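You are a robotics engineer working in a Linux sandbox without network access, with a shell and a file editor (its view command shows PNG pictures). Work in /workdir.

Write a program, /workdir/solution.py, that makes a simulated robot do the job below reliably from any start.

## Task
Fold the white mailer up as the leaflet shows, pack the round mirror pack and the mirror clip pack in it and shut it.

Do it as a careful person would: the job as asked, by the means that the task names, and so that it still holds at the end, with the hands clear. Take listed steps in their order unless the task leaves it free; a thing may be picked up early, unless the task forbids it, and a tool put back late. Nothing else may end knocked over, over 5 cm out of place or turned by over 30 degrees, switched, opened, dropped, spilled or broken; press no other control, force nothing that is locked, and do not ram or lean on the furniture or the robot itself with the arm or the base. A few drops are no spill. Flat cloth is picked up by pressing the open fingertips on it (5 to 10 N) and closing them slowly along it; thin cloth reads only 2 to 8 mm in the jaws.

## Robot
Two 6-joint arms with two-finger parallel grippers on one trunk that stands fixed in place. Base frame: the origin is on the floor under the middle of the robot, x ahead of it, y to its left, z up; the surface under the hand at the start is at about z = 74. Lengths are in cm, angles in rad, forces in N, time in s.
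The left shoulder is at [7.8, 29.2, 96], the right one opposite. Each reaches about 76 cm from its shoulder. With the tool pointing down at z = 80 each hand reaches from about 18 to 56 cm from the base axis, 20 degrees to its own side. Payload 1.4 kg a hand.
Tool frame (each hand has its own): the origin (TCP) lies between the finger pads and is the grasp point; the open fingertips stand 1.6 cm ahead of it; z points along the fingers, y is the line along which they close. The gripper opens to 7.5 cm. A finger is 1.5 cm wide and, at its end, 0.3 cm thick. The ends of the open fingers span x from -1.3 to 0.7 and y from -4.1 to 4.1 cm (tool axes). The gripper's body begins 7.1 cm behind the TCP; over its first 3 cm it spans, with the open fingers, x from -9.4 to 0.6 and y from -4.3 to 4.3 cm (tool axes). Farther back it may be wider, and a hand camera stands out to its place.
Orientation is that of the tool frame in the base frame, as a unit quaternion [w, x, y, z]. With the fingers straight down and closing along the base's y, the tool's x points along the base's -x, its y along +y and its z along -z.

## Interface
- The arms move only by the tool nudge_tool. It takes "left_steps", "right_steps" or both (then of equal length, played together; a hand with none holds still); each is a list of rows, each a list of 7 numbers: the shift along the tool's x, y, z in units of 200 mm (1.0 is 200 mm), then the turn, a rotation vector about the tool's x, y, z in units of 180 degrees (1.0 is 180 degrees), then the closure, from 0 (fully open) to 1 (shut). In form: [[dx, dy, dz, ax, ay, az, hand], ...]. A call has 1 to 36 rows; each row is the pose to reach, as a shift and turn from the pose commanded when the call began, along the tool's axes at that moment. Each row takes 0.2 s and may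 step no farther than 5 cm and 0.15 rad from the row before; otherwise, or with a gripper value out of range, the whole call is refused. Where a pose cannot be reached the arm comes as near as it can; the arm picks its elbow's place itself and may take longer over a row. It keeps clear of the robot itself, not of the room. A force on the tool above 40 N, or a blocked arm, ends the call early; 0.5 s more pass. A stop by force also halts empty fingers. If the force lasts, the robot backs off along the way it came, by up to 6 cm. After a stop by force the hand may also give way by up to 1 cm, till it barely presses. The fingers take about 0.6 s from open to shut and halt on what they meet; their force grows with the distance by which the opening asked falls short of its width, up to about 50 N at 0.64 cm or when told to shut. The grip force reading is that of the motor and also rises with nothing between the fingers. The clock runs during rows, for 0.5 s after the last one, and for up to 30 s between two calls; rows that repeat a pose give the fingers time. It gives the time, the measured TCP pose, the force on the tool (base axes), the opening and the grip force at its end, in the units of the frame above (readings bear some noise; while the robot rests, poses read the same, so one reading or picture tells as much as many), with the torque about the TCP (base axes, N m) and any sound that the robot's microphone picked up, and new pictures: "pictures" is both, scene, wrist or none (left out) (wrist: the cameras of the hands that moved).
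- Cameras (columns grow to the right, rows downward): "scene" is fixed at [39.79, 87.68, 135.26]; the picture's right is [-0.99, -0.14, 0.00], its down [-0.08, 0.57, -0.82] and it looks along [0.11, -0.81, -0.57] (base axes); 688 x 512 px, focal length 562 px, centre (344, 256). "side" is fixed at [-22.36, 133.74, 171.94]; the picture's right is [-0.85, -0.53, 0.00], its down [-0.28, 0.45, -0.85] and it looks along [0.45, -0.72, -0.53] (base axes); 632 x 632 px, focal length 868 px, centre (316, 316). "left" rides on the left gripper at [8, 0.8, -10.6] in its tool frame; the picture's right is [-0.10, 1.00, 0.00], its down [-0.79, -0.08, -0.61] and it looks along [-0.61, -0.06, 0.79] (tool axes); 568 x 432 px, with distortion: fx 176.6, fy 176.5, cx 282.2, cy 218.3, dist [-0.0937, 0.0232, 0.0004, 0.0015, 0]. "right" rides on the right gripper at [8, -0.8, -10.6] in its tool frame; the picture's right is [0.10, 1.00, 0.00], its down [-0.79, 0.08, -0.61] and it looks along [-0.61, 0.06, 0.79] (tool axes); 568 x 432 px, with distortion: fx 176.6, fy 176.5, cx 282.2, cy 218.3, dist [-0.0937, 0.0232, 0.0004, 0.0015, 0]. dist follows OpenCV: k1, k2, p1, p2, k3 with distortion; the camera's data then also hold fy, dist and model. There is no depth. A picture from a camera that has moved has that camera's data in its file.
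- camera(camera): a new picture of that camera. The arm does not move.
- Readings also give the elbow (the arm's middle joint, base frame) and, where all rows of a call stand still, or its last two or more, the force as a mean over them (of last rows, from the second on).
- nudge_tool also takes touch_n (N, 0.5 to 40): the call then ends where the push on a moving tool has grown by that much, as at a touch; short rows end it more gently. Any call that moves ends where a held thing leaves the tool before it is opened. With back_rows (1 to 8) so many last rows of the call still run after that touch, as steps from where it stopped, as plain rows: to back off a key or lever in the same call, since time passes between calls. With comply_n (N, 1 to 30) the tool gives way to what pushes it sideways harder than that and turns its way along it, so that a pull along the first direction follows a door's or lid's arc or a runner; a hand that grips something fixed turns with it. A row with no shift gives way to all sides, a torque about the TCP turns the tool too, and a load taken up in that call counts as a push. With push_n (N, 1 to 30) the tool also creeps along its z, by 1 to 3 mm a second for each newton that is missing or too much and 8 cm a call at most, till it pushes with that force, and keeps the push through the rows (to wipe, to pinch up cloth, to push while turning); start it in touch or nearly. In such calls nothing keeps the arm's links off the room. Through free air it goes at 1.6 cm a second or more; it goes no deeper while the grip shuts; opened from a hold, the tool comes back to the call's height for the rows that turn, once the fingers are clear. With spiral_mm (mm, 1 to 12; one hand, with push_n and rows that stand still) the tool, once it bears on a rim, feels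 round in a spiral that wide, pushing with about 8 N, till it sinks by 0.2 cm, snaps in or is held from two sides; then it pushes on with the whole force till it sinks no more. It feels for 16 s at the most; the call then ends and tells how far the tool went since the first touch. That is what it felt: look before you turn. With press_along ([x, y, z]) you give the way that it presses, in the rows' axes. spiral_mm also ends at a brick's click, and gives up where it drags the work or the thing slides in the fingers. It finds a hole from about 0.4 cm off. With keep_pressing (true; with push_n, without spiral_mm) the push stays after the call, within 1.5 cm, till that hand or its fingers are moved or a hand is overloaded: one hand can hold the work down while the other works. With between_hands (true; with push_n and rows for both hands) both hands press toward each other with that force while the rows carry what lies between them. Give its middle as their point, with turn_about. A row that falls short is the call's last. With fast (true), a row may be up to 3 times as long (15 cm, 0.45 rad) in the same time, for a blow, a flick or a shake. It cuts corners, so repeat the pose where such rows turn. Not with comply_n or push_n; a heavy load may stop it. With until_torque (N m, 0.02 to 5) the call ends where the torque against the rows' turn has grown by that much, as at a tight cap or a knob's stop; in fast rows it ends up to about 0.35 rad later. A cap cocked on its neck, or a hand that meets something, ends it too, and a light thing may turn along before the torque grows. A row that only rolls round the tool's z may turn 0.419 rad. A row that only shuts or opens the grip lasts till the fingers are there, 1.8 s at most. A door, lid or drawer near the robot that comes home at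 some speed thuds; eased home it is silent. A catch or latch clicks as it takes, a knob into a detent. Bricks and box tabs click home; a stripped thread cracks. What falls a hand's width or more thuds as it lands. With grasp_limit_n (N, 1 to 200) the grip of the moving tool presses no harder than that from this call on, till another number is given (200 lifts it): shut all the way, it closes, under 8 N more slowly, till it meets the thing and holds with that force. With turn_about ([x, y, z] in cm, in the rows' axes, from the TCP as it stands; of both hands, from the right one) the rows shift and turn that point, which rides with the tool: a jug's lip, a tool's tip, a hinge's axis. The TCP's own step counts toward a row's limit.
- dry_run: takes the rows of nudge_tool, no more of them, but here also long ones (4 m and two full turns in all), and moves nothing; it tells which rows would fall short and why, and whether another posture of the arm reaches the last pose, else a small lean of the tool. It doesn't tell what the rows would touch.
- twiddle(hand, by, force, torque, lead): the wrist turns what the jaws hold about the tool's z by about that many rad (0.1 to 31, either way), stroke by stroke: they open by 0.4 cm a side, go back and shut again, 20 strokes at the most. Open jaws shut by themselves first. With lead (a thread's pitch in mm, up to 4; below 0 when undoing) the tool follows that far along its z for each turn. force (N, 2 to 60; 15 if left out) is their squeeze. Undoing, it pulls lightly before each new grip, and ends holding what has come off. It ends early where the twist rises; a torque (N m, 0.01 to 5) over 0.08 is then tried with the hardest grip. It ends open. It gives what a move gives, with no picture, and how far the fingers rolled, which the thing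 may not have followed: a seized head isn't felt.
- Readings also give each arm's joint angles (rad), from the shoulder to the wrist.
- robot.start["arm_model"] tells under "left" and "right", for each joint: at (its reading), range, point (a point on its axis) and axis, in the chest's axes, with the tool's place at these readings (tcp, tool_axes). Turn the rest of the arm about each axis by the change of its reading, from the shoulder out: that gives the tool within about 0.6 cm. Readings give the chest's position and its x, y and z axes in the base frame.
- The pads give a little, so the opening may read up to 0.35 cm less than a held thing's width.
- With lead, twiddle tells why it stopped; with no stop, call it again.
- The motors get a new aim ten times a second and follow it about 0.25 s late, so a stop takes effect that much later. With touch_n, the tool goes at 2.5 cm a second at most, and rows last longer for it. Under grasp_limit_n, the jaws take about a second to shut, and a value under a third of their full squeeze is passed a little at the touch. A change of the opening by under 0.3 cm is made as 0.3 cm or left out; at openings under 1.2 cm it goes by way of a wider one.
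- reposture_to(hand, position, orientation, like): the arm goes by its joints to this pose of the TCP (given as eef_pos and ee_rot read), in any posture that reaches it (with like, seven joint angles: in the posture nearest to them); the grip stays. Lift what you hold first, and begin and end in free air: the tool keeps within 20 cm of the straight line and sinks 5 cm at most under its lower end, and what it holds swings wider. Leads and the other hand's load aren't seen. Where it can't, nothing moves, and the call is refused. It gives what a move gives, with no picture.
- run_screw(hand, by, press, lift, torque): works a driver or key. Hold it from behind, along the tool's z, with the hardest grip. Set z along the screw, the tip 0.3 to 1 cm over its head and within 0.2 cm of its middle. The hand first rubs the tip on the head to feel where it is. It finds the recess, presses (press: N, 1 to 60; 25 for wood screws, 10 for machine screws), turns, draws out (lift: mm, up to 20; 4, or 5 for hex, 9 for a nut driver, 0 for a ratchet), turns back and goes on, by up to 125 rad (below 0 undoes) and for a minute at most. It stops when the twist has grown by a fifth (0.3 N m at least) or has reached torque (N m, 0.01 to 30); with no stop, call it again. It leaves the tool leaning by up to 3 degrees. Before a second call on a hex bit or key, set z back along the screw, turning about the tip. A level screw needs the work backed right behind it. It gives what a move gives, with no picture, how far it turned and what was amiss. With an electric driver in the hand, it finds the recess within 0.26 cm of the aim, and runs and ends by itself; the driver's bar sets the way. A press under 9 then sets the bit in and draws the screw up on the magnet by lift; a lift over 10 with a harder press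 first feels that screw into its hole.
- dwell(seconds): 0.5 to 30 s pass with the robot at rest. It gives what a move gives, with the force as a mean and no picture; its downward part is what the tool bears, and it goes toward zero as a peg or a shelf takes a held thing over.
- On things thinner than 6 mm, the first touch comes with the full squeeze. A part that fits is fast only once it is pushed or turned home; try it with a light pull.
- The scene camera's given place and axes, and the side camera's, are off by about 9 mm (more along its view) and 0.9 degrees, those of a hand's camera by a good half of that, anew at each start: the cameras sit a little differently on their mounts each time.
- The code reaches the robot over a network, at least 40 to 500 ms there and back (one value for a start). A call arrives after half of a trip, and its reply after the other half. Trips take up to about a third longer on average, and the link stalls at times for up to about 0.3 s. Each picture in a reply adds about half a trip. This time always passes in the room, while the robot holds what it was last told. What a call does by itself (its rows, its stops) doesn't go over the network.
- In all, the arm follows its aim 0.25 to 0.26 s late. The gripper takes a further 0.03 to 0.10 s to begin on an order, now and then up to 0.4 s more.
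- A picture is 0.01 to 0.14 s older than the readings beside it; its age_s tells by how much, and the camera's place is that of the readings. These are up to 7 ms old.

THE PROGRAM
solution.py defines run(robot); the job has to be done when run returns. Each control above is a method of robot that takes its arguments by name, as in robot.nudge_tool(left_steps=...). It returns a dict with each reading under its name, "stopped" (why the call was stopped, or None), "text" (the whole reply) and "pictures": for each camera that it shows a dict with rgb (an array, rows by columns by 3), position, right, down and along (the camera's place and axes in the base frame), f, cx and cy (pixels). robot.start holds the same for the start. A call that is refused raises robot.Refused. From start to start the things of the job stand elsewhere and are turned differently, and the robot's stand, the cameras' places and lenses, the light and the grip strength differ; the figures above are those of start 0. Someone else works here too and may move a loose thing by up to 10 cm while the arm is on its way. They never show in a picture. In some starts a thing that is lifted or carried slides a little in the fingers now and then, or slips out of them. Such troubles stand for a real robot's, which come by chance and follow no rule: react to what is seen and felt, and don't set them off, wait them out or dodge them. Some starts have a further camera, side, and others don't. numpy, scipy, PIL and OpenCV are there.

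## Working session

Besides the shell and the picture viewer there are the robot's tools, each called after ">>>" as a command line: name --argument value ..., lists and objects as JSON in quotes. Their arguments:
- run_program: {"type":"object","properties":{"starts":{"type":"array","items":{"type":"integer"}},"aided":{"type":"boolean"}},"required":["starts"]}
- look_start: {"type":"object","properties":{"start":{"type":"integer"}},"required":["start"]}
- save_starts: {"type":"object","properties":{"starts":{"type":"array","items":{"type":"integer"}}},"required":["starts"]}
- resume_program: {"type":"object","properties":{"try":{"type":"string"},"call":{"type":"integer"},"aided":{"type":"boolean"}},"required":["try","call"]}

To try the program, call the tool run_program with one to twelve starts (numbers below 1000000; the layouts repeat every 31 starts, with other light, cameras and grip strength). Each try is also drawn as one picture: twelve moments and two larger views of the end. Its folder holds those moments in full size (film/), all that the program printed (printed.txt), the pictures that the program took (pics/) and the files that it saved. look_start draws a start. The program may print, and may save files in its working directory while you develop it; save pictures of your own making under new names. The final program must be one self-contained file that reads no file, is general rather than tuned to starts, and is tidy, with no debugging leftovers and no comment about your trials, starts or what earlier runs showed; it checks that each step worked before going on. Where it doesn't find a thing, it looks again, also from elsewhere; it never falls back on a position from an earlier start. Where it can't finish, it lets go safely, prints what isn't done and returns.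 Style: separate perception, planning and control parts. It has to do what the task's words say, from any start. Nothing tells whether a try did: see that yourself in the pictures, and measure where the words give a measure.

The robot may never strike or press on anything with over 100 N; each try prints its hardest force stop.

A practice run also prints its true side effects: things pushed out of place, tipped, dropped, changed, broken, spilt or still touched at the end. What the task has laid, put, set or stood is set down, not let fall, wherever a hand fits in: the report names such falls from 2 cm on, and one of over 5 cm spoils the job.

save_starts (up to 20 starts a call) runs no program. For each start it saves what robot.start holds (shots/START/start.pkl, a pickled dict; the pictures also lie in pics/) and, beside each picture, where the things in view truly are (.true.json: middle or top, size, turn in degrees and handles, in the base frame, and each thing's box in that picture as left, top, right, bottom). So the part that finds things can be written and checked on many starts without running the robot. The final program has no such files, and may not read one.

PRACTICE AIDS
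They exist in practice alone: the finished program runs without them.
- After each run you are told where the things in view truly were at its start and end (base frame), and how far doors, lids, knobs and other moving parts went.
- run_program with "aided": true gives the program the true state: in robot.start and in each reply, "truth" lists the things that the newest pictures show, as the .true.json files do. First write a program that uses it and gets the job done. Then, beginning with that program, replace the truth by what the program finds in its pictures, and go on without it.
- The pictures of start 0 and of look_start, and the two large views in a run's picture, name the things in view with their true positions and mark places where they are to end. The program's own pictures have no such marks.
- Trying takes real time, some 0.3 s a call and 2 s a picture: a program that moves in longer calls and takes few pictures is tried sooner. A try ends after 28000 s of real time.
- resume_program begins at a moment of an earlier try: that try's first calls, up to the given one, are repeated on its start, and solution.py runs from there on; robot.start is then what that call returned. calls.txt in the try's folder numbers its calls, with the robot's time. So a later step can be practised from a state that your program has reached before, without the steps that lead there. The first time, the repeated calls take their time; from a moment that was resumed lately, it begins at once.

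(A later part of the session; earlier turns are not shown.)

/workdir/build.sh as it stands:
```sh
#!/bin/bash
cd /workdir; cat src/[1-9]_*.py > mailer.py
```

View /workdir/v/m.png

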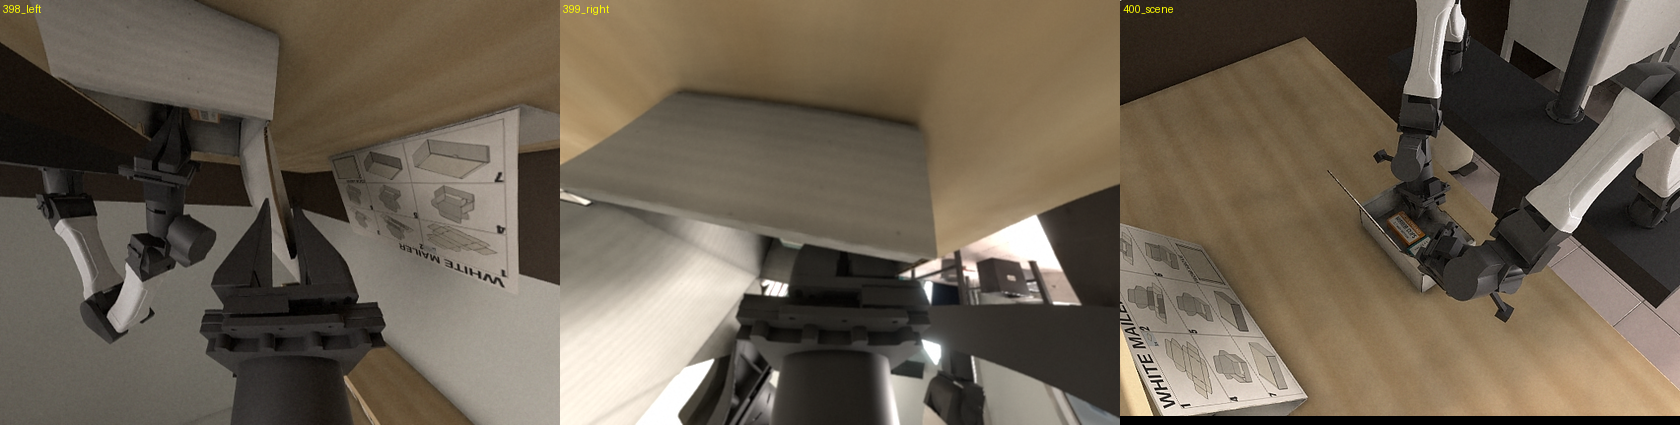

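```bash
cd /workdir && ./build.sh && awk 'length>120' mailer.py | head && python -c "import mailer" && wc -l mailer.py && diff mailer.py v_139.py
```

```text
2190 mailer.py
729,730c729,730
< def pack_blobs(view, pack, least):
<     """The pixels of the largest patches at least so deep in a pack's colour: with the white beside them, and alone."""
---
> def pack_blobs(view, pack):
>     """The pixels of the largest patches in a pack's colour: with the white beside them (a label), and alone."""
734c734
<     count, regions = cv2.connectedComponents(cv2.dilate((depth > least).astype(np.uint8), np.ones((3, 3), np.uint8)))
---
>     count, regions = cv2.connectedComponents(cv2.dilate((depth > 0.09).astype(np.uint8), np.ones((3, 3), np.uint8)))
736,737c736,737
<     patches = [(regions == k) & (depth > least) for k in vivid]
<     whites = cv2.connectedComponents((view.whiteness > -0.5).astype(np.uint8) * view.clear * (depth < least))[1]
---
>     patches = [(regions == k) & (depth > 0.09) for k in vivid]
>     whites = cv2.connectedComponents((view.whiteness > -0.5).astype(np.uint8) * view.clear * (depth < 0.09))[1]
768,770c768
<     """The best sighting of a pack, on the table or on the mailer, or None.
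< 
<     Its colour is cut off at several depths, since a lit pack tints the ground beside it."""
---
>     """The best sighting of a pack, on the table or on the mailer, or None."""
778c776
<         for blob in [blob for least in (0.09, 0.16, 0.24) for blob in pack_blobs(view, pack, least)]:
---
>         for blob in pack_blobs(view, pack):
782c780
<             distance = np.linalg.norm(sighting.frame[:3, 3] - eye)
---
>             distance = np.linalg.norm(spot - eye)
784c782
<             if sighting.misfit < 0.1 + distance / 150 and sighting.share > 0.3 and distance < 60 and doubt < best[0]:
---
>             if sighting.misfit < 0.1 + distance / 150 and sighting.share > 0.3 and distance < 75 and doubt < best[0]:
1748c1746
<     raise Trouble(f'the {pack.name} lies out of reach')
---
>     raise GiveUp(f'the {pack.name} lies out of reach')
2072,2073c2070
<     def search_pack(self, pack, tries=0):
<         """Looks from one pose after another; each new try begins with another one."""
---
>     def search_pack(self, pack):
2075c2072
<             for waypoint in SEARCH_TOUR[tries:] + SEARCH_TOUR[:tries]:
---
>             for waypoint in SEARCH_TOUR:
2102c2099
<         raise Trouble(f'the {pack.name} is not seen where it was expected')
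---
>         raise Trouble(f'the {pack.name} keeps moving')
2124c2121
<             raise Trouble(f'there is no free place for the {pack.name}')
---
>             raise GiveUp(f'there is no free place for the {pack.name}')
2134d2130
<             name = f'moving the {pack.name} aside'
2137,2138c2133
<                 if not self.attempt(name, lambda: self.park(pack, wider)):
<                     self.search_pack(pack, self.tries[name] - 1)
---
>                 self.attempt(f'moving the {pack.name} aside', lambda: self.park(pack, wider))
2145c2140
<                 self.search_pack(pack, max(0, self.tries[name] - 1))
---
>                 self.search_pack(pack)
```

```bash
cd /workdir && cp mailer.py solution.py && cp mailer.py v_142.py
```

```text
(no output)
```

>>> run_program --starts '[154,155,131,132,133,134,135,136,137,138]'

```text
start 154: the program ran to its end; ended at 1357 s after 414 calls; force stops 0; side effects: none; picture: runs/142_start154/film.png
truly, at the start (base frame, cm): white mailer middle [46.3, 18.4, 74.1], turned -63.0 degrees; round mirror pack middle [49.8, 46.9, 75.0], turned 85.0 degrees; white mailer inside top [46.7, 18.6, 74.3], turned -63.0 degrees; mirror clip pack middle [55.6, -23.0, 75.0], turned 138.0 degrees; white mailer left inner wall middle [36.4, 37.5, 74.1], turned to 0.0 degrees (shut 90.0, open 0.0); white mailer left wall top middle [38.1, 34.3, 74.1], turned to 0.0 degrees (shut 90.0, open 0.0); white mailer left outer wall middle [39.8, 31.0, 74.1], turned to 0.0 degrees (shut 90.0, open 0.0); white mailer left front ear middle [31.4, 25.8, 74.1], turned to -0.0 degrees (shut 90.0, open 0.0); white mailer left back ear middle [48.9, 34.9, 74.1], turned to 0.0 degrees (shut 90.0, open 0.0);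 white mailer left lid wing middle [58.4, 38.4, 74.1], turned to 0.0 degrees (shut 90.0, open 0.0)
truly, at the end (base frame, cm): white mailer middle [41.8, -3.2, 74.1], turned 0.0 degrees; round mirror pack middle [37.4, -2.6, 75.3], turned 91.0 degrees; mirror clip pack middle [44.8, -2.9, 75.3], turned -2.0 degrees; white mailer front wall middle [41.7, -9.9, 77.5], turned to 89.2 degrees (shut 90.0, open 0.0); white mailer tuck flap middle [41.7, -9.6, 77.4], turned to 88.7 degrees (shut 90.0, open 0.0); white mailer back wall middle [41.8, 3.4, 77.5], turned to 91.1 degrees (shut 90.0, open 0.0); white mailer left front ear middle [31.2, -6.8, 77.4], turned to 89.6 degrees (shut 90.0, open 0.0); white mailer left wall top middle [31.3, -3.1, 80.9], turned to 89.7 degrees (shut 90.0, open 0.0); white mailer left back ear middle [31.3, 0.5, 77.3], turned to 89.6 degrees (shut 90.0, open 0.0); white mailer lid middle [41.8, -3.2, 80.6], turned to 90.9 degrees (shut 90.0, open 0.0); white mailer left lid wing middle [32.5, -3.1, 78.1], turned to 100.7 degrees (shut 90.0, open 0.0); white mailer left inner wall middle [31.6, -3.1, 77.6], turned to 89.7 degrees (shut 90.0, open 0.0); white mailer left outer wall middle [30.9, -3.1, 77.5], turned to 89.6 degrees (shut 90.0, open 0.0); white mailer right front ear middle [52.3, -7.0, 77.4], turned to 89.6 degrees (shut 90.0, open 0.0); white mailer right wall top middle [52.3, -3.3, 80.8], turned to 91.2 degrees (shut 90.0, open 0.0); white mailer right lid wing middle [51.1, -3.3, 78.1], turned to 98.6 degrees (shut 90.0, open 0.0)
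truly, parts that move: white mailer left inner wall turns from 90 (shut) to 0 (open) degrees: 0 at the start, 0 to 108.9 on the way, 89.7 at the end; white mailer left wall top turns from 90 (shut) to 0 (open) degrees: 0 at the start, -1.3 to 99.3 on the way, 89.7 at the end; white mailer left outer wall turns from 90 (shut) to 0 (open) degrees: 0 at the start, -0.1 to 90.4 on the way, 89.6 at the end; white mailer left front ear turns from 90 (shut) to 0 (open) degrees: -0 at the start, -68.2 to 139.9 on the way, 89.6 at the end; white mailer left back ear turns from 90 (shut) to 0 (open) degrees: 0 at the start, -71 to 143.2 on the way, 89.6 at the end; white mailer left lid wing turns from 90 (shut) to 0 (open) degrees: 0 at the start, 0 to 168.6 on the way, 100.7 at the end; white mailer front wall turns from 90 (shut) to 0 (open) degrees: 0 at the start, 0 to 158 on the way, 89.2 at the end; white mailer back wall turns from 90 (shut) to 0 (open) degrees: -0 at the start, -0.1 to 158.9 on the way, 91.1 at the end
The mailer is folded, packed and shut.

start 155: the program ran to its end; ended at 1484 s after 473 calls; force stops 1, the hardest at 40 N; side effects: none; picture: runs/142_start155/film.png
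truly, at the start (base frame, cm): white mailer middle [41.4, 7.1, 74.1], turned -116.0 degrees; round mirror pack middle [49.8, 44.1, 75.0], turned -132.0 degrees; white mailer inside top [41.8, 7.0, 74.3], turned -116.0 degrees; mirror clip pack middle [52.3, -24.6, 75.0], turned 171.0 degrees; white mailer right wall top middle [33.5, -8.9, 74.1], turned to 0.0 degrees (shut 90.0, open 0.0); white mailer right outer wall middle [35.1, -5.6, 74.1], turned to 0.0 degrees (shut 90.0, open 0.0); white mailer right inner wall middle [31.9, -12.2, 74.1], turned to 0.0 degrees (shut 90.0, open 0.0); white mailer left front ear middle [38.5, 23.6, 74.1], turned to -0.0 degrees (shut 90.0, open 0.0); white mailer front wall middle [32.5, 11.6, 74.1], turned to 0.0 degrees (shut 90.0, open 0.0); white mailer right front ear middle [26.6, -0.6, 74.1], turned to -0.0 degrees (shut 90.0, open 0.0); white mailer right back ear middle [44.3, -9.3, 74.1], turned to 0.0 degrees (shut 90.0, open 0.0); white mailer left outer wall middle [47.7, 19.9, 74.1], turned to 0.0 degrees (shut 90.0, open 0.0); white mailer left wall top middle [49.3, 23.2, 74.1], turned to 0.0 degrees (shut 90.0, open 0.0); white mailer left inner wall middle [51.0, 26.4, 74.1], turned to 0.0 degrees (shut 90.0, open 0.0); white mailer back wall middle [50.4, 2.7, 74.1], turned to -0.0 degrees (shut 90.0, open 0.0); white mailer right lid wing middle [53.9, -12.7, 74.1], turned to 0.0 degrees (shut 90.0, open 0.0)
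truly, at the end (base frame, cm): white mailer middle [39.3, -2.8, 74.1], turned -2.0 degrees; round mirror pack middle [34.5, -2.1, 75.3], turned -90.0 degrees; mirror clip pack middle [42.1, -2.6, 75.3], turned -4.0 degrees; white mailer front wall middle [39.0, -9.5, 77.5], turned to 89.2 degrees (shut 90.0, open 0.0); white mailer tuck flap middle [39.0, -9.2, 77.4], turned to 88.7 degrees (shut 90.0, open 0.0); white mailer back wall middle [39.5, 3.8, 77.5], turned to 91.1 degrees (shut 90.0, open 0.0); white mailer left back ear middle [28.9, 1.2, 77.3], turned to 89.6 degrees (shut 90.0, open 0.0); white mailer left front ear middle [28.6, -6.1, 77.4], turned to 89.6 degrees (shut 90.0, open 0.0); white mailer left wall top middle [28.7, -2.4, 80.8], turned to 91.4 degrees (shut 90.0, open 0.0); white mailer lid middle [39.3, -2.8, 80.6], turned to 90.9 degrees (shut 90.0, open 0.0); white mailer left lid wing middle [30.1, -2.5, 78.1], turned to 101.2 degrees (shut 90.0, open 0.0); white mailer left inner wall middle [29.1, -2.4, 77.5], turned to 88.0 degrees (shut 90.0, open 0.0); white mailer left outer wall middle [28.4, -2.4, 77.5], turned to 89.6 degrees (shut 90.0, open 0.0); white mailer right front ear middle [49.6, -6.8, 77.4], turned to 89.6 degrees (shut 90.0, open 0.0); white mailer right wall top middle [49.8, -3.2, 80.9], turned to 89.5 degrees (shut 90.0, open 0.0); white mailer right inner wall middle [49.4, -3.1, 77.6], turned to 89.9 degrees (shut 90.0, open 0.0)
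truly, parts that move: white mailer right wall top turns from 90 (shut) to 0 (open) degrees: 0 at the start, -1 to 99.6 on the way, 89.5 at the end; white mailer right outer wall turns from 90 (shut) to 0 (open) degrees: 0 at the start, -0.1 to 90.4 on the way, 89.6 at the end; white mailer right inner wall turns from 90 (shut) to 0 (open) degrees: 0 at the start, -0.1 to 107.8 on the way, 89.9 at the end; white mailer left front ear turns from 90 (shut) to 0 (open) degrees: -0 at the start, -70.2 to 139.4 on the way, 89.6 at the end; white mailer front wall turns from 90 (shut) to 0 (open) degrees: 0 at the start, 0 to 158.6 on the way, 89.2 at the end; white mailer right front ear turns from 90 (shut) to 0 (open) degrees: -0 at the start, -70.2 to 139.8 on the way, 89.6 at the end; white mailer right back ear turns from 90 (shut) to 0 (open) degrees: 0 at the start, -71.2 to 137.3 on the way, 89.6 at the end; white mailer left outer wall turns from 90 (shut) to 0 (open) degrees: 0 at the start, -0.1 to 90.7 on the way, 89.6 at the end
Trouble with lifting the front wall: stopped in row 2 (left hand): the force on the tool passed its limit at 40 N (the readings are from after the stop)
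The mailer is folded, packed and shut.

start 131: the program ran to its end; ended at 1539 s after 433 calls; force stops 1, the hardest at 40 N; side effects: none; picture: runs/142_start131/film.png
truly, at the start (base frame, cm): white mailer middle [29.2, 18.0, 74.1], turned -105.0 degrees; round mirror pack middle [32.4, 49.8, 75.0], turned 67.0 degrees; white mailer inside top [29.6, 17.9, 74.3], turned -105.0 degrees; mirror clip pack middle [39.0, -17.5, 75.0], turned -149.0 degrees; white mailer left front ear middle [23.2, 33.6, 74.1], turned to -0.0 degrees (shut 90.0, open 0.0); white mailer left inner wall middle [34.9, 38.7, 74.1], turned to 0.0 degrees (shut 90.0, open 0.0); white mailer left wall top middle [33.9, 35.2, 74.1], turned to 0.0 degrees (shut 90.0, open 0.0); white mailer left outer wall middle [32.9, 31.7, 74.1], turned to 0.0 degrees (shut 90.0, open 0.0); white mailer right inner wall middle [23.6, -2.8, 74.1], turned to 0.0 degrees (shut 90.0, open 0.0); white mailer front wall middle [19.6, 20.6, 74.1], turned to 0.0 degrees (shut 90.0, open 0.0); white mailer right wall top middle [24.6, 0.7, 74.1], turned to 0.0 degrees (shut 90.0, open 0.0); white mailer right back ear middle [35.3, 2.4, 74.1], turned to 0.0 degrees (shut 90.0, open 0.0); white mailer left back ear middle [42.3, 28.4, 74.1], turned to 0.0 degrees (shut 90.0, open 0.0); white mailer right lid wing middle [45.3, 1.0, 74.1], turned to 0.0 degrees (shut 90.0, open 0.0); white mailer right outer wall middle [25.5, 4.2, 74.1], turned to 0.0 degrees (shut 90.0, open 0.0)
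truly, at the end (base frame, cm): white mailer middle [38.6, -3.9, 74.1], turned -3.0 degrees; round mirror pack middle [34.1, -3.1, 75.3], turned 89.0 degrees; mirror clip pack middle [41.7, -4.6, 75.3], turned -6.0 degrees; white mailer front wall middle [38.3, -10.6, 77.5], turned to 89.2 degrees (shut 90.0, open 0.0); white mailer tuck flap middle [38.3, -10.3, 77.4], turned to 88.7 degrees (shut 90.0, open 0.0); white mailer back wall middle [38.8, 2.7, 77.5], turned to 91.1 degrees (shut 90.0, open 0.0); white mailer left front ear middle [27.9, -7.1, 77.4], turned to 89.6 degrees (shut 90.0, open 0.0); white mailer left back ear middle [28.2, 0.2, 77.3], turned to 89.6 degrees (shut 90.0, open 0.0); white mailer left wall top middle [28.0, -3.4, 80.9], turned to 88.4 degrees (shut 90.0, open 0.0); white mailer lid middle [38.6, -3.9, 80.6], turned to 90.9 degrees (shut 90.0, open 0.0); white mailer left lid wing middle [29.4, -3.5, 78.1], turned to 101.6 degrees (shut 90.0, open 0.0); white mailer left inner wall middle [28.4, -3.4, 77.6], turned to 91.0 degrees (shut 90.0, open 0.0); white mailer left outer wall middle [27.7, -3.4, 77.5], turned to 89.6 degrees (shut 90.0, open 0.0); white mailer right wall top middle [49.1, -4.4, 80.8], turned to 90.4 degrees (shut 90.0, open 0.0); white mailer right inner wall middle [48.7, -4.3, 77.5], turned to 88.9 degrees (shut 90.0, open 0.0); white mailer right outer wall middle [49.4, -4.4, 77.5], turned to 89.6 degrees (shut 90.0, open 0.0)
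truly, parts that move: white mailer left front ear turns from 90 (shut) to 0 (open) degrees: -0 at the start, -71.6 to 139.7 on the way, 89.6 at the end; white mailer left inner wall turns from 90 (shut) to 0 (open) degrees: 0 at the start, -0.1 to 109 on the way, 91 at the end; white mailer left wall top turns from 90 (shut) to 0 (open) degrees: 0 at the start, -1.3 to 99 on the way, 88.4 at the end; white mailer left outer wall turns from 90 (shut) to 0 (open) degrees: 0 at the start, -0.1 to 90.8 on the way, 89.6 at the end; white mailer right inner wall turns from 90 (shut) to 0 (open) degrees: 0 at the start, -0.1 to 106.1 on the way, 88.9 at the end; white mailer front wall turns from 90 (shut) to 0 (open) degrees: 0 at the start, 0 to 159.1 on the way, 89.2 at the end; white mailer right wall top turns from 90 (shut) to 0 (open) degrees: 0 at the start, -1 to 99.6 on the way, 90.4 at the end; white mailer right back ear turns from 90 (shut) to 0 (open) degrees: 0 at the start, -72.3 to 139.9 on the way, 89.6 at the end
Trouble with raising the front wall: stopped in row 18 (right hand): the force on the tool passed its limit at 40 N (the readings are from after the stop)
The mailer is folded, packed and shut.

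start 132: the program ran to its end; ended at 1496 s after 449 calls; force stops 0; side effects: none; picture: runs/142_start132/film.png
truly, at the start (base frame, cm): white mailer middle [46.3, 6.8, 74.1], turned -51.0 degrees; round mirror pack middle [48.7, 37.5, 75.0], turned -66.0 degrees; white mailer inside top [46.6, 7.1, 74.3], turned -51.0 degrees; mirror clip pack middle [47.0, -31.8, 75.0], turned 175.0 degrees; white mailer front wall middle [38.5, 0.6, 74.1], turned to 0.0 degrees (shut 90.0, open 0.0); white mailer right front ear middle [47.0, -9.9, 74.1], turned to -0.0 degrees (shut 90.0, open 0.0); white mailer left front ear middle [30.1, 11.2, 74.1], turned to -0.0 degrees (shut 90.0, open 0.0); white mailer right outer wall middle [55.2, -4.3, 74.1], turned to 0.0 degrees (shut 90.0, open 0.0); white mailer right wall top middle [57.5, -7.1, 74.1], turned to 0.0 degrees (shut 90.0, open 0.0); white mailer right inner wall middle [59.7, -10.0, 74.1], turned to 0.0 degrees (shut 90.0, open 0.0); white mailer left outer wall middle [37.4, 17.9, 74.1], turned to 0.0 degrees (shut 90.0, open 0.0); white mailer left wall top middle [35.1, 20.8, 74.1], turned to 0.0 degrees (shut 90.0, open 0.0); white mailer left inner wall middle [32.8, 23.6, 74.1], turned to 0.0 degrees (shut 90.0, open 0.0); white mailer back wall middle [54.1, 13.1, 74.1], turned to -0.0 degrees (shut 90.0, open 0.0); white mailer right back ear middle [62.4, 2.5, 74.1], turned to 0.0 degrees (shut 90.0, open 0.0); white mailer left back ear middle [45.6, 23.5, 74.1], turned to 0.0 degrees (shut 90.0, open 0.0)
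truly, at the end (base frame, cm): white mailer middle [38.2, -3.1, 74.1], turned 0.0 degrees; round mirror pack middle [33.9, -2.5, 75.3], turned 0.0 degrees; white mailer inside top [38.2, -2.7, 74.3], turned 0.0 degrees; mirror clip pack middle [41.3, -2.7, 75.3], turned -2.0 degrees; white mailer front wall middle [38.2, -9.8, 77.5], turned to 89.2 degrees (shut 90.0, open 0.0); white mailer tuck flap middle [38.2, -9.5, 77.4], turned to 88.7 degrees (shut 90.0, open 0.0); white mailer back wall middle [38.2, 3.5, 77.5], turned to 91.1 degrees (shut 90.0, open 0.0); white mailer left front ear middle [27.7, -6.8, 77.4], turned to 89.6 degrees (shut 90.0, open 0.0); white mailer left wall top middle [27.7, -3.1, 80.8], turned to 90.4 degrees (shut 90.0, open 0.0); white mailer left back ear middle [27.7, 0.5, 77.3], turned to 89.6 degrees (shut 90.0, open 0.0); white mailer lid middle [38.2, -3.1, 80.6], turned to 90.9 degrees (shut 90.0, open 0.0); white mailer left lid wing middle [28.8, -3.1, 78.1], turned to 97.3 degrees (shut 90.0, open 0.0); white mailer left inner wall middle [28.1, -3.1, 77.5], turned to 89.0 degrees (shut 90.0, open 0.0); white mailer left outer wall middle [27.4, -3.1, 77.5], turned to 89.6 degrees (shut 90.0, open 0.0); white mailer right front ear middle [48.7, -6.9, 77.4], turned to 89.6 degrees (shut 90.0, open 0.0); white mailer right wall top middle [48.7, -3.2, 80.8], turned to 91.0 degrees (shut 90.0, open 0.0)
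truly, parts that move: white mailer front wall turns from 90 (shut) to 0 (open) degrees: 0 at the start, 0 to 158.8 on the way, 89.2 at the end; white mailer right front ear turns from 90 (shut) to 0 (open) degrees: -0 at the start, -70.6 to 137.4 on the way, 89.6 at the end; white mailer left front ear turns from 90 (shut) to 0 (open) degrees: -0 at the start, -70.6 to 141.5 on the way, 89.6 at the end; white mailer right outer wall turns from 90 (shut) to 0 (open) degrees: 0 at the start, -0.1 to 90.4 on the way, 89.6 at the end; white mailer right wall top turns from 90 (shut) to 0 (open) degrees: 0 at the start, -1.3 to 99.6 on the way, 91 at the end; white mailer right inner wall turns from 90 (shut) to 0 (open) degrees: 0 at the start, -0.1 to 109 on the way, 88.4 at the end; white mailer left outer wall turns from 90 (shut) to 0 (open) degrees: 0 at the start, -0.1 to 90.5 on the way, 89.6 at the end; white mailer left wall top turns from 90 (shut) to 0 (open) degrees: 0 at the start, -0.9 to 99.2 on the way, 90.4 at the end
The mailer is folded, packed and shut.

start 133: the program ran to its end; ended at 1649 s after 528 calls; force stops 0; side effects: none; picture: runs/142_start133/film.png
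truly, at the start (base frame, cm): white mailer middle [38.6, 17.0, 74.1], turned -55.0 degrees; round mirror pack middle [45.0, 47.2, 75.0], turned 29.0 degrees; white mailer inside top [38.9, 17.2, 74.3], turned -55.0 degrees; mirror clip pack middle [39.8, -12.6, 75.0], turned -178.0 degrees; white mailer right front ear middle [38.4, 0.3, 74.1], turned to -0.0 degrees (shut 90.0, open 0.0); white mailer front wall middle [30.5, 11.2, 74.1], turned to 0.0 degrees (shut 90.0, open 0.0); white mailer right outer wall middle [46.8, 5.4, 74.1], turned to 0.0 degrees (shut 90.0, open 0.0); white mailer right wall top middle [49.0, 2.4, 74.1], turned to 0.0 degrees (shut 90.0, open 0.0); white mailer left inner wall middle [26.2, 34.5, 74.1], turned to 0.0 degrees (shut 90.0, open 0.0); white mailer left front ear middle [22.8, 22.3, 74.1], turned to -0.0 degrees (shut 90.0, open 0.0); white mailer right inner wall middle [51.1, -0.6, 74.1], turned to 0.0 degrees (shut 90.0, open 0.0); white mailer left wall top middle [28.3, 31.6, 74.1], turned to 0.0 degrees (shut 90.0, open 0.0); white mailer left back ear middle [38.9, 33.7, 74.1], turned to 0.0 degrees (shut 90.0, open 0.0); white mailer left outer wall middle [30.4, 28.6, 74.1], turned to 0.0 degrees (shut 90.0, open 0.0); white mailer right back ear middle [54.5, 11.7, 74.1], turned to 0.0 degrees (shut 90.0, open 0.0); white mailer back wall middle [46.8, 22.8, 74.1], turned to -0.0 degrees (shut 90.0, open 0.0)
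truly, at the end (base frame, cm): white mailer middle [41.1, -3.7, 74.1], turned -1.0 degrees; round mirror pack middle [36.3, -3.5, 75.3], turned 2.0 degrees; white mailer inside top [41.1, -3.3, 74.3], turned -1.0 degrees; mirror clip pack middle [44.0, -3.9, 75.3], turned -3.0 degrees; white mailer front wall middle [41.0, -10.4, 77.5], turned to 89.2 degrees (shut 90.0, open 0.0); white mailer tuck flap middle [41.0, -10.1, 77.4], turned to 88.7 degrees (shut 90.0, open 0.0); white mailer left front ear middle [30.5, -7.2, 77.4], turned to 89.6 degrees (shut 90.0, open 0.0); white mailer back wall middle [41.2, 2.9, 77.5], turned to 91.1 degrees (shut 90.0, open 0.0); white mailer left wall top middle [30.6, -3.5, 80.9], turned to 88.7 degrees (shut 90.0, open 0.0); white mailer left back ear middle [30.7, 0.1, 77.3], turned to 89.6 degrees (shut 90.0, open 0.0); white mailer lid middle [41.1, -3.6, 80.6], turned to 90.9 degrees (shut 90.0, open 0.0); white mailer left lid wing middle [32.0, -3.6, 78.2], turned to 103.0 degrees (shut 90.0, open 0.0); white mailer left inner wall middle [31.0, -3.5, 77.6], turned to 90.7 degrees (shut 90.0, open 0.0); white mailer left outer wall middle [30.3, -3.5, 77.5], turned to 89.6 degrees (shut 90.0, open 0.0); white mailer right front ear middle [51.6, -7.5, 77.4], turned to 89.6 degrees (shut 90.0, open 0.0); white mailer right wall top middle [51.6, -3.8, 80.9], turned to 89.9 degrees (shut 90.0, open 0.0)
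truly, parts that move: white mailer right front ear turns from 90 (shut) to 0 (open) degrees: -0 at the start, -64.7 to 138.1 on the way, 89.6 at the end; white mailer front wall turns from 90 (shut) to 0 (open) degrees: 0 at the start, 0 to 156.9 on the way, 89.2 at the end; white mailer right outer wall turns from 90 (shut) to 0 (open) degrees: 0 at the start, -0.1 to 90.4 on the way, 89.6 at the end; white mailer right wall top turns from 90 (shut) to 0 (open) degrees: 0 at the start, -1.5 to 99.7 on the way, 89.9 at the end; white mailer left inner wall turns from 90 (shut) to 0 (open) degrees: 0 at the start, -0.1 to 112.7 on the way, 90.7 at the end; white mailer left front ear turns from 90 (shut) to 0 (open) degrees: -0 at the start, -64.7 to 138.5 on the way, 89.6 at the end; white mailer right inner wall turns from 90 (shut) to 0 (open) degrees: 0 at the start, 0 to 108.9 on the way, 89.4 at the end; white mailer left wall top turns from 90 (shut) to 0 (open) degrees: 0 at the start, -1.3 to 98.6 on the way, 88.7 at the end
Trouble with moving the mirror clip pack aside: stopped in row 8 (right hand): the held thing left the tool
Trouble with packing the mirror clip pack: stopped in row 6 (right hand): the held thing left the tool
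Trouble with packing the mirror clip pack: stopped in row 6 (right hand): the held thing left the tool
The mailer is folded, packed and shut.

start 134: the program ran to its end; ended at 1374 s after 447 calls; force stops 0; side effects: none; picture: runs/142_start134/film.png
truly, at the start (base frame, cm): white mailer middle [29.5, 0.5, 74.1], turned -61.0 degrees; round mirror pack middle [32.5, 42.8, 75.0], turned 121.0 degrees; white mailer inside top [29.9, 0.7, 74.3], turned -61.0 degrees; mirror clip pack middle [29.1, -28.2, 75.0], turned 127.0 degrees; white mailer right front ear middle [27.4, -16.1, 74.1], turned to -0.0 degrees (shut 90.0, open 0.0); white mailer right outer wall middle [36.4, -11.9, 74.1], turned to 0.0 degrees (shut 90.0, open 0.0); white mailer right wall top middle [38.2, -15.2, 74.1], turned to 0.0 degrees (shut 90.0, open 0.0); white mailer right inner wall middle [40.0, -18.3, 74.1], turned to 0.0 degrees (shut 90.0, open 0.0); white mailer front wall middle [20.8, -4.4, 74.1], turned to 0.0 degrees (shut 90.0, open 0.0); white mailer right back ear middle [44.7, -6.5, 74.1], turned to 0.0 degrees (shut 90.0, open 0.0); white mailer left back ear middle [31.6, 17.1, 74.1], turned to 0.0 degrees (shut 90.0, open 0.0); white mailer left outer wall middle [22.6, 12.9, 74.1], turned to 0.0 degrees (shut 90.0, open 0.0); white mailer back wall middle [38.3, 5.3, 74.1], turned to -0.0 degrees (shut 90.0, open 0.0); white mailer left wall top middle [20.8, 16.1, 74.1], turned to 0.0 degrees (shut 90.0, open 0.0); white mailer left inner wall middle [19.1, 19.3, 74.1], turned to 0.0 degrees (shut 90.0, open 0.0); white mailer left lid wing middle [41.0, 20.8, 74.1], turned to 0.0 degrees (shut 90.0, open 0.0)
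truly, at the end (base frame, cm): white mailer middle [39.8, -3.8, 74.1], turned -1.0 degrees; round mirror pack middle [35.6, -3.5, 75.3], turned 90.0 degrees; white mailer inside top [39.8, -3.4, 74.3], turned -1.0 degrees; mirror clip pack middle [43.1, -3.4, 75.3], turned -3.0 degrees; white mailer front wall middle [39.6, -10.5, 77.5], turned to 89.3 degrees (shut 90.0, open 0.0); white mailer tuck flap middle [39.7, -10.2, 77.4], turned to 88.6 degrees (shut 90.0, open 0.0); white mailer back wall middle [40.0, 2.8, 77.5], turned to 91.1 degrees (shut 90.0, open 0.0); white mailer left front ear middle [29.2, -7.2, 77.4], turned to 89.6 degrees (shut 90.0, open 0.0); white mailer left back ear middle [29.4, 0.1, 77.3], turned to 89.6 degrees (shut 90.0, open 0.0); white mailer left wall top middle [29.3, -3.5, 80.9], turned to 88.4 degrees (shut 90.0, open 0.0); white mailer lid middle [39.8, -3.8, 80.6], turned to 91.0 degrees (shut 90.0, open 0.0); white mailer left lid wing middle [30.7, -3.6, 78.2], turned to 102.9 degrees (shut 90.0, open 0.0); white mailer left inner wall middle [29.7, -3.5, 77.6], turned to 91.0 degrees (shut 90.0, open 0.0); white mailer left outer wall middle [29.0, -3.5, 77.5], turned to 89.6 degrees (shut 90.0, open 0.0); white mailer right front ear middle [50.2, -7.7, 77.4], turned to 89.6 degrees (shut 90.0, open 0.0); white mailer right wall top middle [50.3, -4.1, 80.9], turned to 89.7 degrees (shut 90.0, open 0.0)
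truly, parts that move: white mailer right front ear turns from 90 (shut) to 0 (open) degrees: -0 at the start, -69.1 to 138.4 on the way, 89.6 at the end; white mailer right outer wall turns from 90 (shut) to 0 (open) degrees: 0 at the start, -0.1 to 90.4 on the way, 89.6 at the end; white mailer right wall top turns from 90 (shut) to 0 (open) degrees: 0 at the start, -1.3 to 99.6 on the way, 89.7 at the end; white mailer right inner wall turns from 90 (shut) to 0 (open) degrees: 0 at the start, 0 to 105.2 on the way, 89.7 at the end; white mailer front wall turns from 90 (shut) to 0 (open) degrees: 0 at the start, 0 to 158.3 on the way, 89.3 at the end; white mailer right back ear turns from 90 (shut) to 0 (open) degrees: 0 at the start, -70.9 to 136.4 on the way, 89.6 at the end; white mailer left back ear turns from 90 (shut) to 0 (open) degrees: 0 at the start, -70.9 to 144.5 on the way, 89.6 at the end; white mailer left outer wall turns from 90 (shut) to 0 (open) degrees: 0 at the start, -0.1 to 90.5 on the way, 89.6 at the end
The mailer is folded, packed and shut.

start 135: the program ran to its end; ended at 1517 s after 452 calls; force stops 0; side effects: none; picture: runs/142_start135/film.png
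truly, at the start (base frame, cm): white mailer middle [38.7, 13.8, 74.1], turned -112.0 degrees; round mirror pack middle [39.7, 42.5, 75.0], turned -114.0 degrees; white mailer inside top [39.1, 13.6, 74.3], turned -112.0 degrees; mirror clip pack middle [39.1, -27.9, 75.0], turned 146.0 degrees; white mailer right inner wall middle [30.7, -6.2, 74.1], turned to 0.0 degrees (shut 90.0, open 0.0); white mailer right wall top middle [32.1, -2.8, 74.1], turned to 0.0 degrees (shut 90.0, open 0.0); white mailer right outer wall middle [33.4, 0.6, 74.1], turned to 0.0 degrees (shut 90.0, open 0.0); white mailer right front ear middle [24.5, 5.0, 74.1], turned to -0.0 degrees (shut 90.0, open 0.0); white mailer right back ear middle [42.9, -2.4, 74.1], turned to 0.0 degrees (shut 90.0, open 0.0); white mailer front wall middle [29.5, 17.5, 74.1], turned to 0.0 degrees (shut 90.0, open 0.0); white mailer left front ear middle [34.6, 30.0, 74.1], turned to -0.0 degrees (shut 90.0, open 0.0); white mailer back wall middle [48.0, 10.1, 74.1], turned to -0.0 degrees (shut 90.0, open 0.0); white mailer right lid wing middle [52.7, -5.0, 74.1], turned to 0.0 degrees (shut 90.0, open 0.0); white mailer left inner wall middle [46.8, 33.8, 74.1], turned to 0.0 degrees (shut 90.0, open 0.0); white mailer left wall top middle [45.4, 30.4, 74.1], turned to 0.0 degrees (shut 90.0, open 0.0); white mailer lid middle [57.1, 6.4, 74.1], turned to 0.0 degrees (shut 90.0, open 0.0)
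truly, at the end (base frame, cm): white mailer middle [39.4, -3.4, 74.1], turned 0.0 degrees; round mirror pack middle [34.8, -3.3, 75.3], turned -87.0 degrees; white mailer inside top [39.4, -3.0, 74.3], turned 0.0 degrees; mirror clip pack middle [42.5, -3.3, 75.3], turned -1.0 degrees; white mailer front wall middle [39.4, -10.1, 77.5], turned to 89.2 degrees (shut 90.0, open 0.0); white mailer tuck flap middle [39.4, -9.8, 77.4], turned to 88.7 degrees (shut 90.0, open 0.0); white mailer back wall middle [39.4, 3.2, 77.5], turned to 91.1 degrees (shut 90.0, open 0.0); white mailer left front ear middle [28.9, -7.2, 77.4], turned to 89.6 degrees (shut 90.0, open 0.0); white mailer left wall top middle [28.9, -3.5, 80.9], turned to 89.4 degrees (shut 90.0, open 0.0); white mailer left back ear middle [28.9, 0.1, 77.3], turned to 89.6 degrees (shut 90.0, open 0.0); white mailer lid middle [39.4, -3.4, 80.6], turned to 90.9 degrees (shut 90.0, open 0.0); white mailer left lid wing middle [30.3, -3.5, 78.2], turned to 102.9 degrees (shut 90.0, open 0.0); white mailer left inner wall middle [29.3, -3.5, 77.6], turned to 90.0 degrees (shut 90.0, open 0.0); white mailer left outer wall middle [28.5, -3.5, 77.5], turned to 89.6 degrees (shut 90.0, open 0.0); white mailer right front ear middle [49.9, -7.0, 77.4], turned to 89.6 degrees (shut 90.0, open 0.0); white mailer right wall top middle [49.9, -3.4, 80.8], turned to 91.6 degrees (shut 90.0, open 0.0)
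truly, parts that move: white mailer right inner wall turns from 90 (shut) to 0 (open) degrees: 0 at the start, -0.1 to 107.4 on the way, 87.7 at the end; white mailer right wall top turns from 90 (shut) to 0 (open) degrees: 0 at the start, -1.2 to 99.6 on the way, 91.6 at the end; white mailer right outer wall turns from 90 (shut) to 0 (open) degrees: 0 at the start, -0.1 to 90.4 on the way, 89.6 at the end; white mailer right front ear turns from 90 (shut) to 0 (open) degrees: -0 at the start, -69.9 to 138.8 on the way, 89.6 at the end; white mailer right back ear turns from 90 (shut) to 0 (open) degrees: 0 at the start, -70.8 to 145.4 on the way, 89.6 at the end; white mailer front wall turns from 90 (shut) to 0 (open) degrees: 0 at the start, 0 to 158.6 on the way, 89.2 at the end; white mailer left front ear turns from 90 (shut) to 0 (open) degrees: -0 at the start, -69.9 to 139.2 on the way, 89.6 at the end; white mailer back wall turns from 90 (shut) to 0 (open) degrees: -0 at the start, -0.2 to 158.9 on the way, 91.1 at the end
The mailer is folded, packed and shut.

start 136: the program ran to its end; ended at 1596 s after 477 calls; force stops 0; side effects: none; picture: runs/142_start136/film.png
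truly, at the start (base frame, cm): white mailer middle [43.6, 10.1, 74.1], turned -117.0 degrees; round mirror pack middle [47.1, 45.0, 75.0], turned -33.0 degrees; white mailer inside top [43.9, 10.0, 74.3], turned -117.0 degrees; mirror clip pack middle [48.2, -23.3, 75.0], turned -65.0 degrees; white mailer front wall middle [34.7, 14.7, 74.1], turned to 0.0 degrees (shut 90.0, open 0.0); white mailer right front ear middle [28.6, 2.6, 74.1], turned to -0.0 degrees (shut 90.0, open 0.0); white mailer left front ear middle [40.9, 26.6, 74.1], turned to -0.0 degrees (shut 90.0, open 0.0); white mailer right outer wall middle [37.1, -2.5, 74.1], turned to 0.0 degrees (shut 90.0, open 0.0); white mailer left outer wall middle [50.0, 22.8, 74.1], turned to 0.0 degrees (shut 90.0, open 0.0); white mailer right wall top middle [35.4, -5.8, 74.1], turned to 0.0 degrees (shut 90.0, open 0.0); white mailer left wall top middle [51.7, 26.1, 74.1], turned to 0.0 degrees (shut 90.0, open 0.0); white mailer back wall middle [52.5, 5.6, 74.1], turned to -0.0 degrees (shut 90.0, open 0.0); white mailer right inner wall middle [33.8, -9.0, 74.1], turned to 0.0 degrees (shut 90.0, open 0.0); white mailer left inner wall middle [53.4, 29.3, 74.1], turned to 0.0 degrees (shut 90.0, open 0.0); white mailer right back ear middle [46.2, -6.4, 74.1], turned to 0.0 degrees (shut 90.0, open 0.0); white mailer left back ear middle [58.5, 17.6, 74.1], turned to 0.0 degrees (shut 90.0, open 0.0)
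truly, at the end (base frame, cm): white mailer middle [39.5, -3.1, 74.1], turned -1.0 degrees; round mirror pack middle [34.9, -2.7, 75.3], turned 1.0 degrees; white mailer inside top [39.5, -2.7, 74.3], turned -1.0 degrees; mirror clip pack middle [42.4, -3.0, 75.3], turned -2.0 degrees; white mailer front wall middle [39.5, -9.7, 77.5], turned to 89.2 degrees (shut 90.0, open 0.0); white mailer tuck flap middle [39.5, -9.4, 77.4], turned to 88.7 degrees (shut 90.0, open 0.0); white mailer back wall middle [39.6, 3.5, 77.5], turned to 91.1 degrees (shut 90.0, open 0.0); white mailer left front ear middle [29.0, -6.6, 77.4], turned to 89.6 degrees (shut 90.0, open 0.0); white mailer left wall top middle [29.0, -2.9, 80.9], turned to 88.2 degrees (shut 90.0, open 0.0); white mailer left back ear middle [29.1, 0.7, 77.3], turned to 89.6 degrees (shut 90.0, open 0.0); white mailer lid middle [39.5, -3.0, 80.6], turned to 90.9 degrees (shut 90.0, open 0.0); white mailer left lid wing middle [30.4, -2.9, 78.1], turned to 101.9 degrees (shut 90.0, open 0.0); white mailer left inner wall middle [29.4, -2.9, 77.6], turned to 91.1 degrees (shut 90.0, open 0.0); white mailer left outer wall middle [28.7, -2.9, 77.5], turned to 89.6 degrees (shut 90.0, open 0.0); white mailer right front ear middle [50.0, -6.9, 77.4], turned to 89.6 degrees (shut 90.0, open 0.0); white mailer right wall top middle [50.1, -3.2, 80.9], turned to 89.6 degrees (shut 90.0, open 0.0)
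truly, parts that move: white mailer front wall turns from 90 (shut) to 0 (open) degrees: 0 at the start, 0 to 158.2 on the way, 89.2 at the end; white mailer right front ear turns from 90 (shut) to 0 (open) degrees: -0 at the start, -68.7 to 139.4 on the way, 89.6 at the end; white mailer left front ear turns from 90 (shut) to 0 (open) degrees: -0 at the start, -68.7 to 140.4 on the way, 89.6 at the end; white mailer right outer wall turns from 90 (shut) to 0 (open) degrees: 0 at the start, -0.1 to 90.4 on the way, 89.6 at the end; white mailer left outer wall turns from 90 (shut) to 0 (open) degrees: 0 at the start, -0.1 to 90.8 on the way, 89.6 at the end; white mailer right wall top turns from 90 (shut) to 0 (open) degrees: 0 at the start, -1 to 99.6 on the way, 89.6 at the end; white mailer left wall top turns from 90 (shut) to 0 (open) degrees: 0 at the start, -1.2 to 99.1 on the way, 88.2 at the end; white mailer back wall turns from 90 (shut) to 0 (open) degrees: -0 at the start, -0.1 to 157.8 on the way, 91.1 at the end
The mailer is folded, packed and shut.

start 137: the program ran to its end; ended at 1412 s after 448 calls; force stops 0; side effects: none; picture: runs/142_start137/film.png
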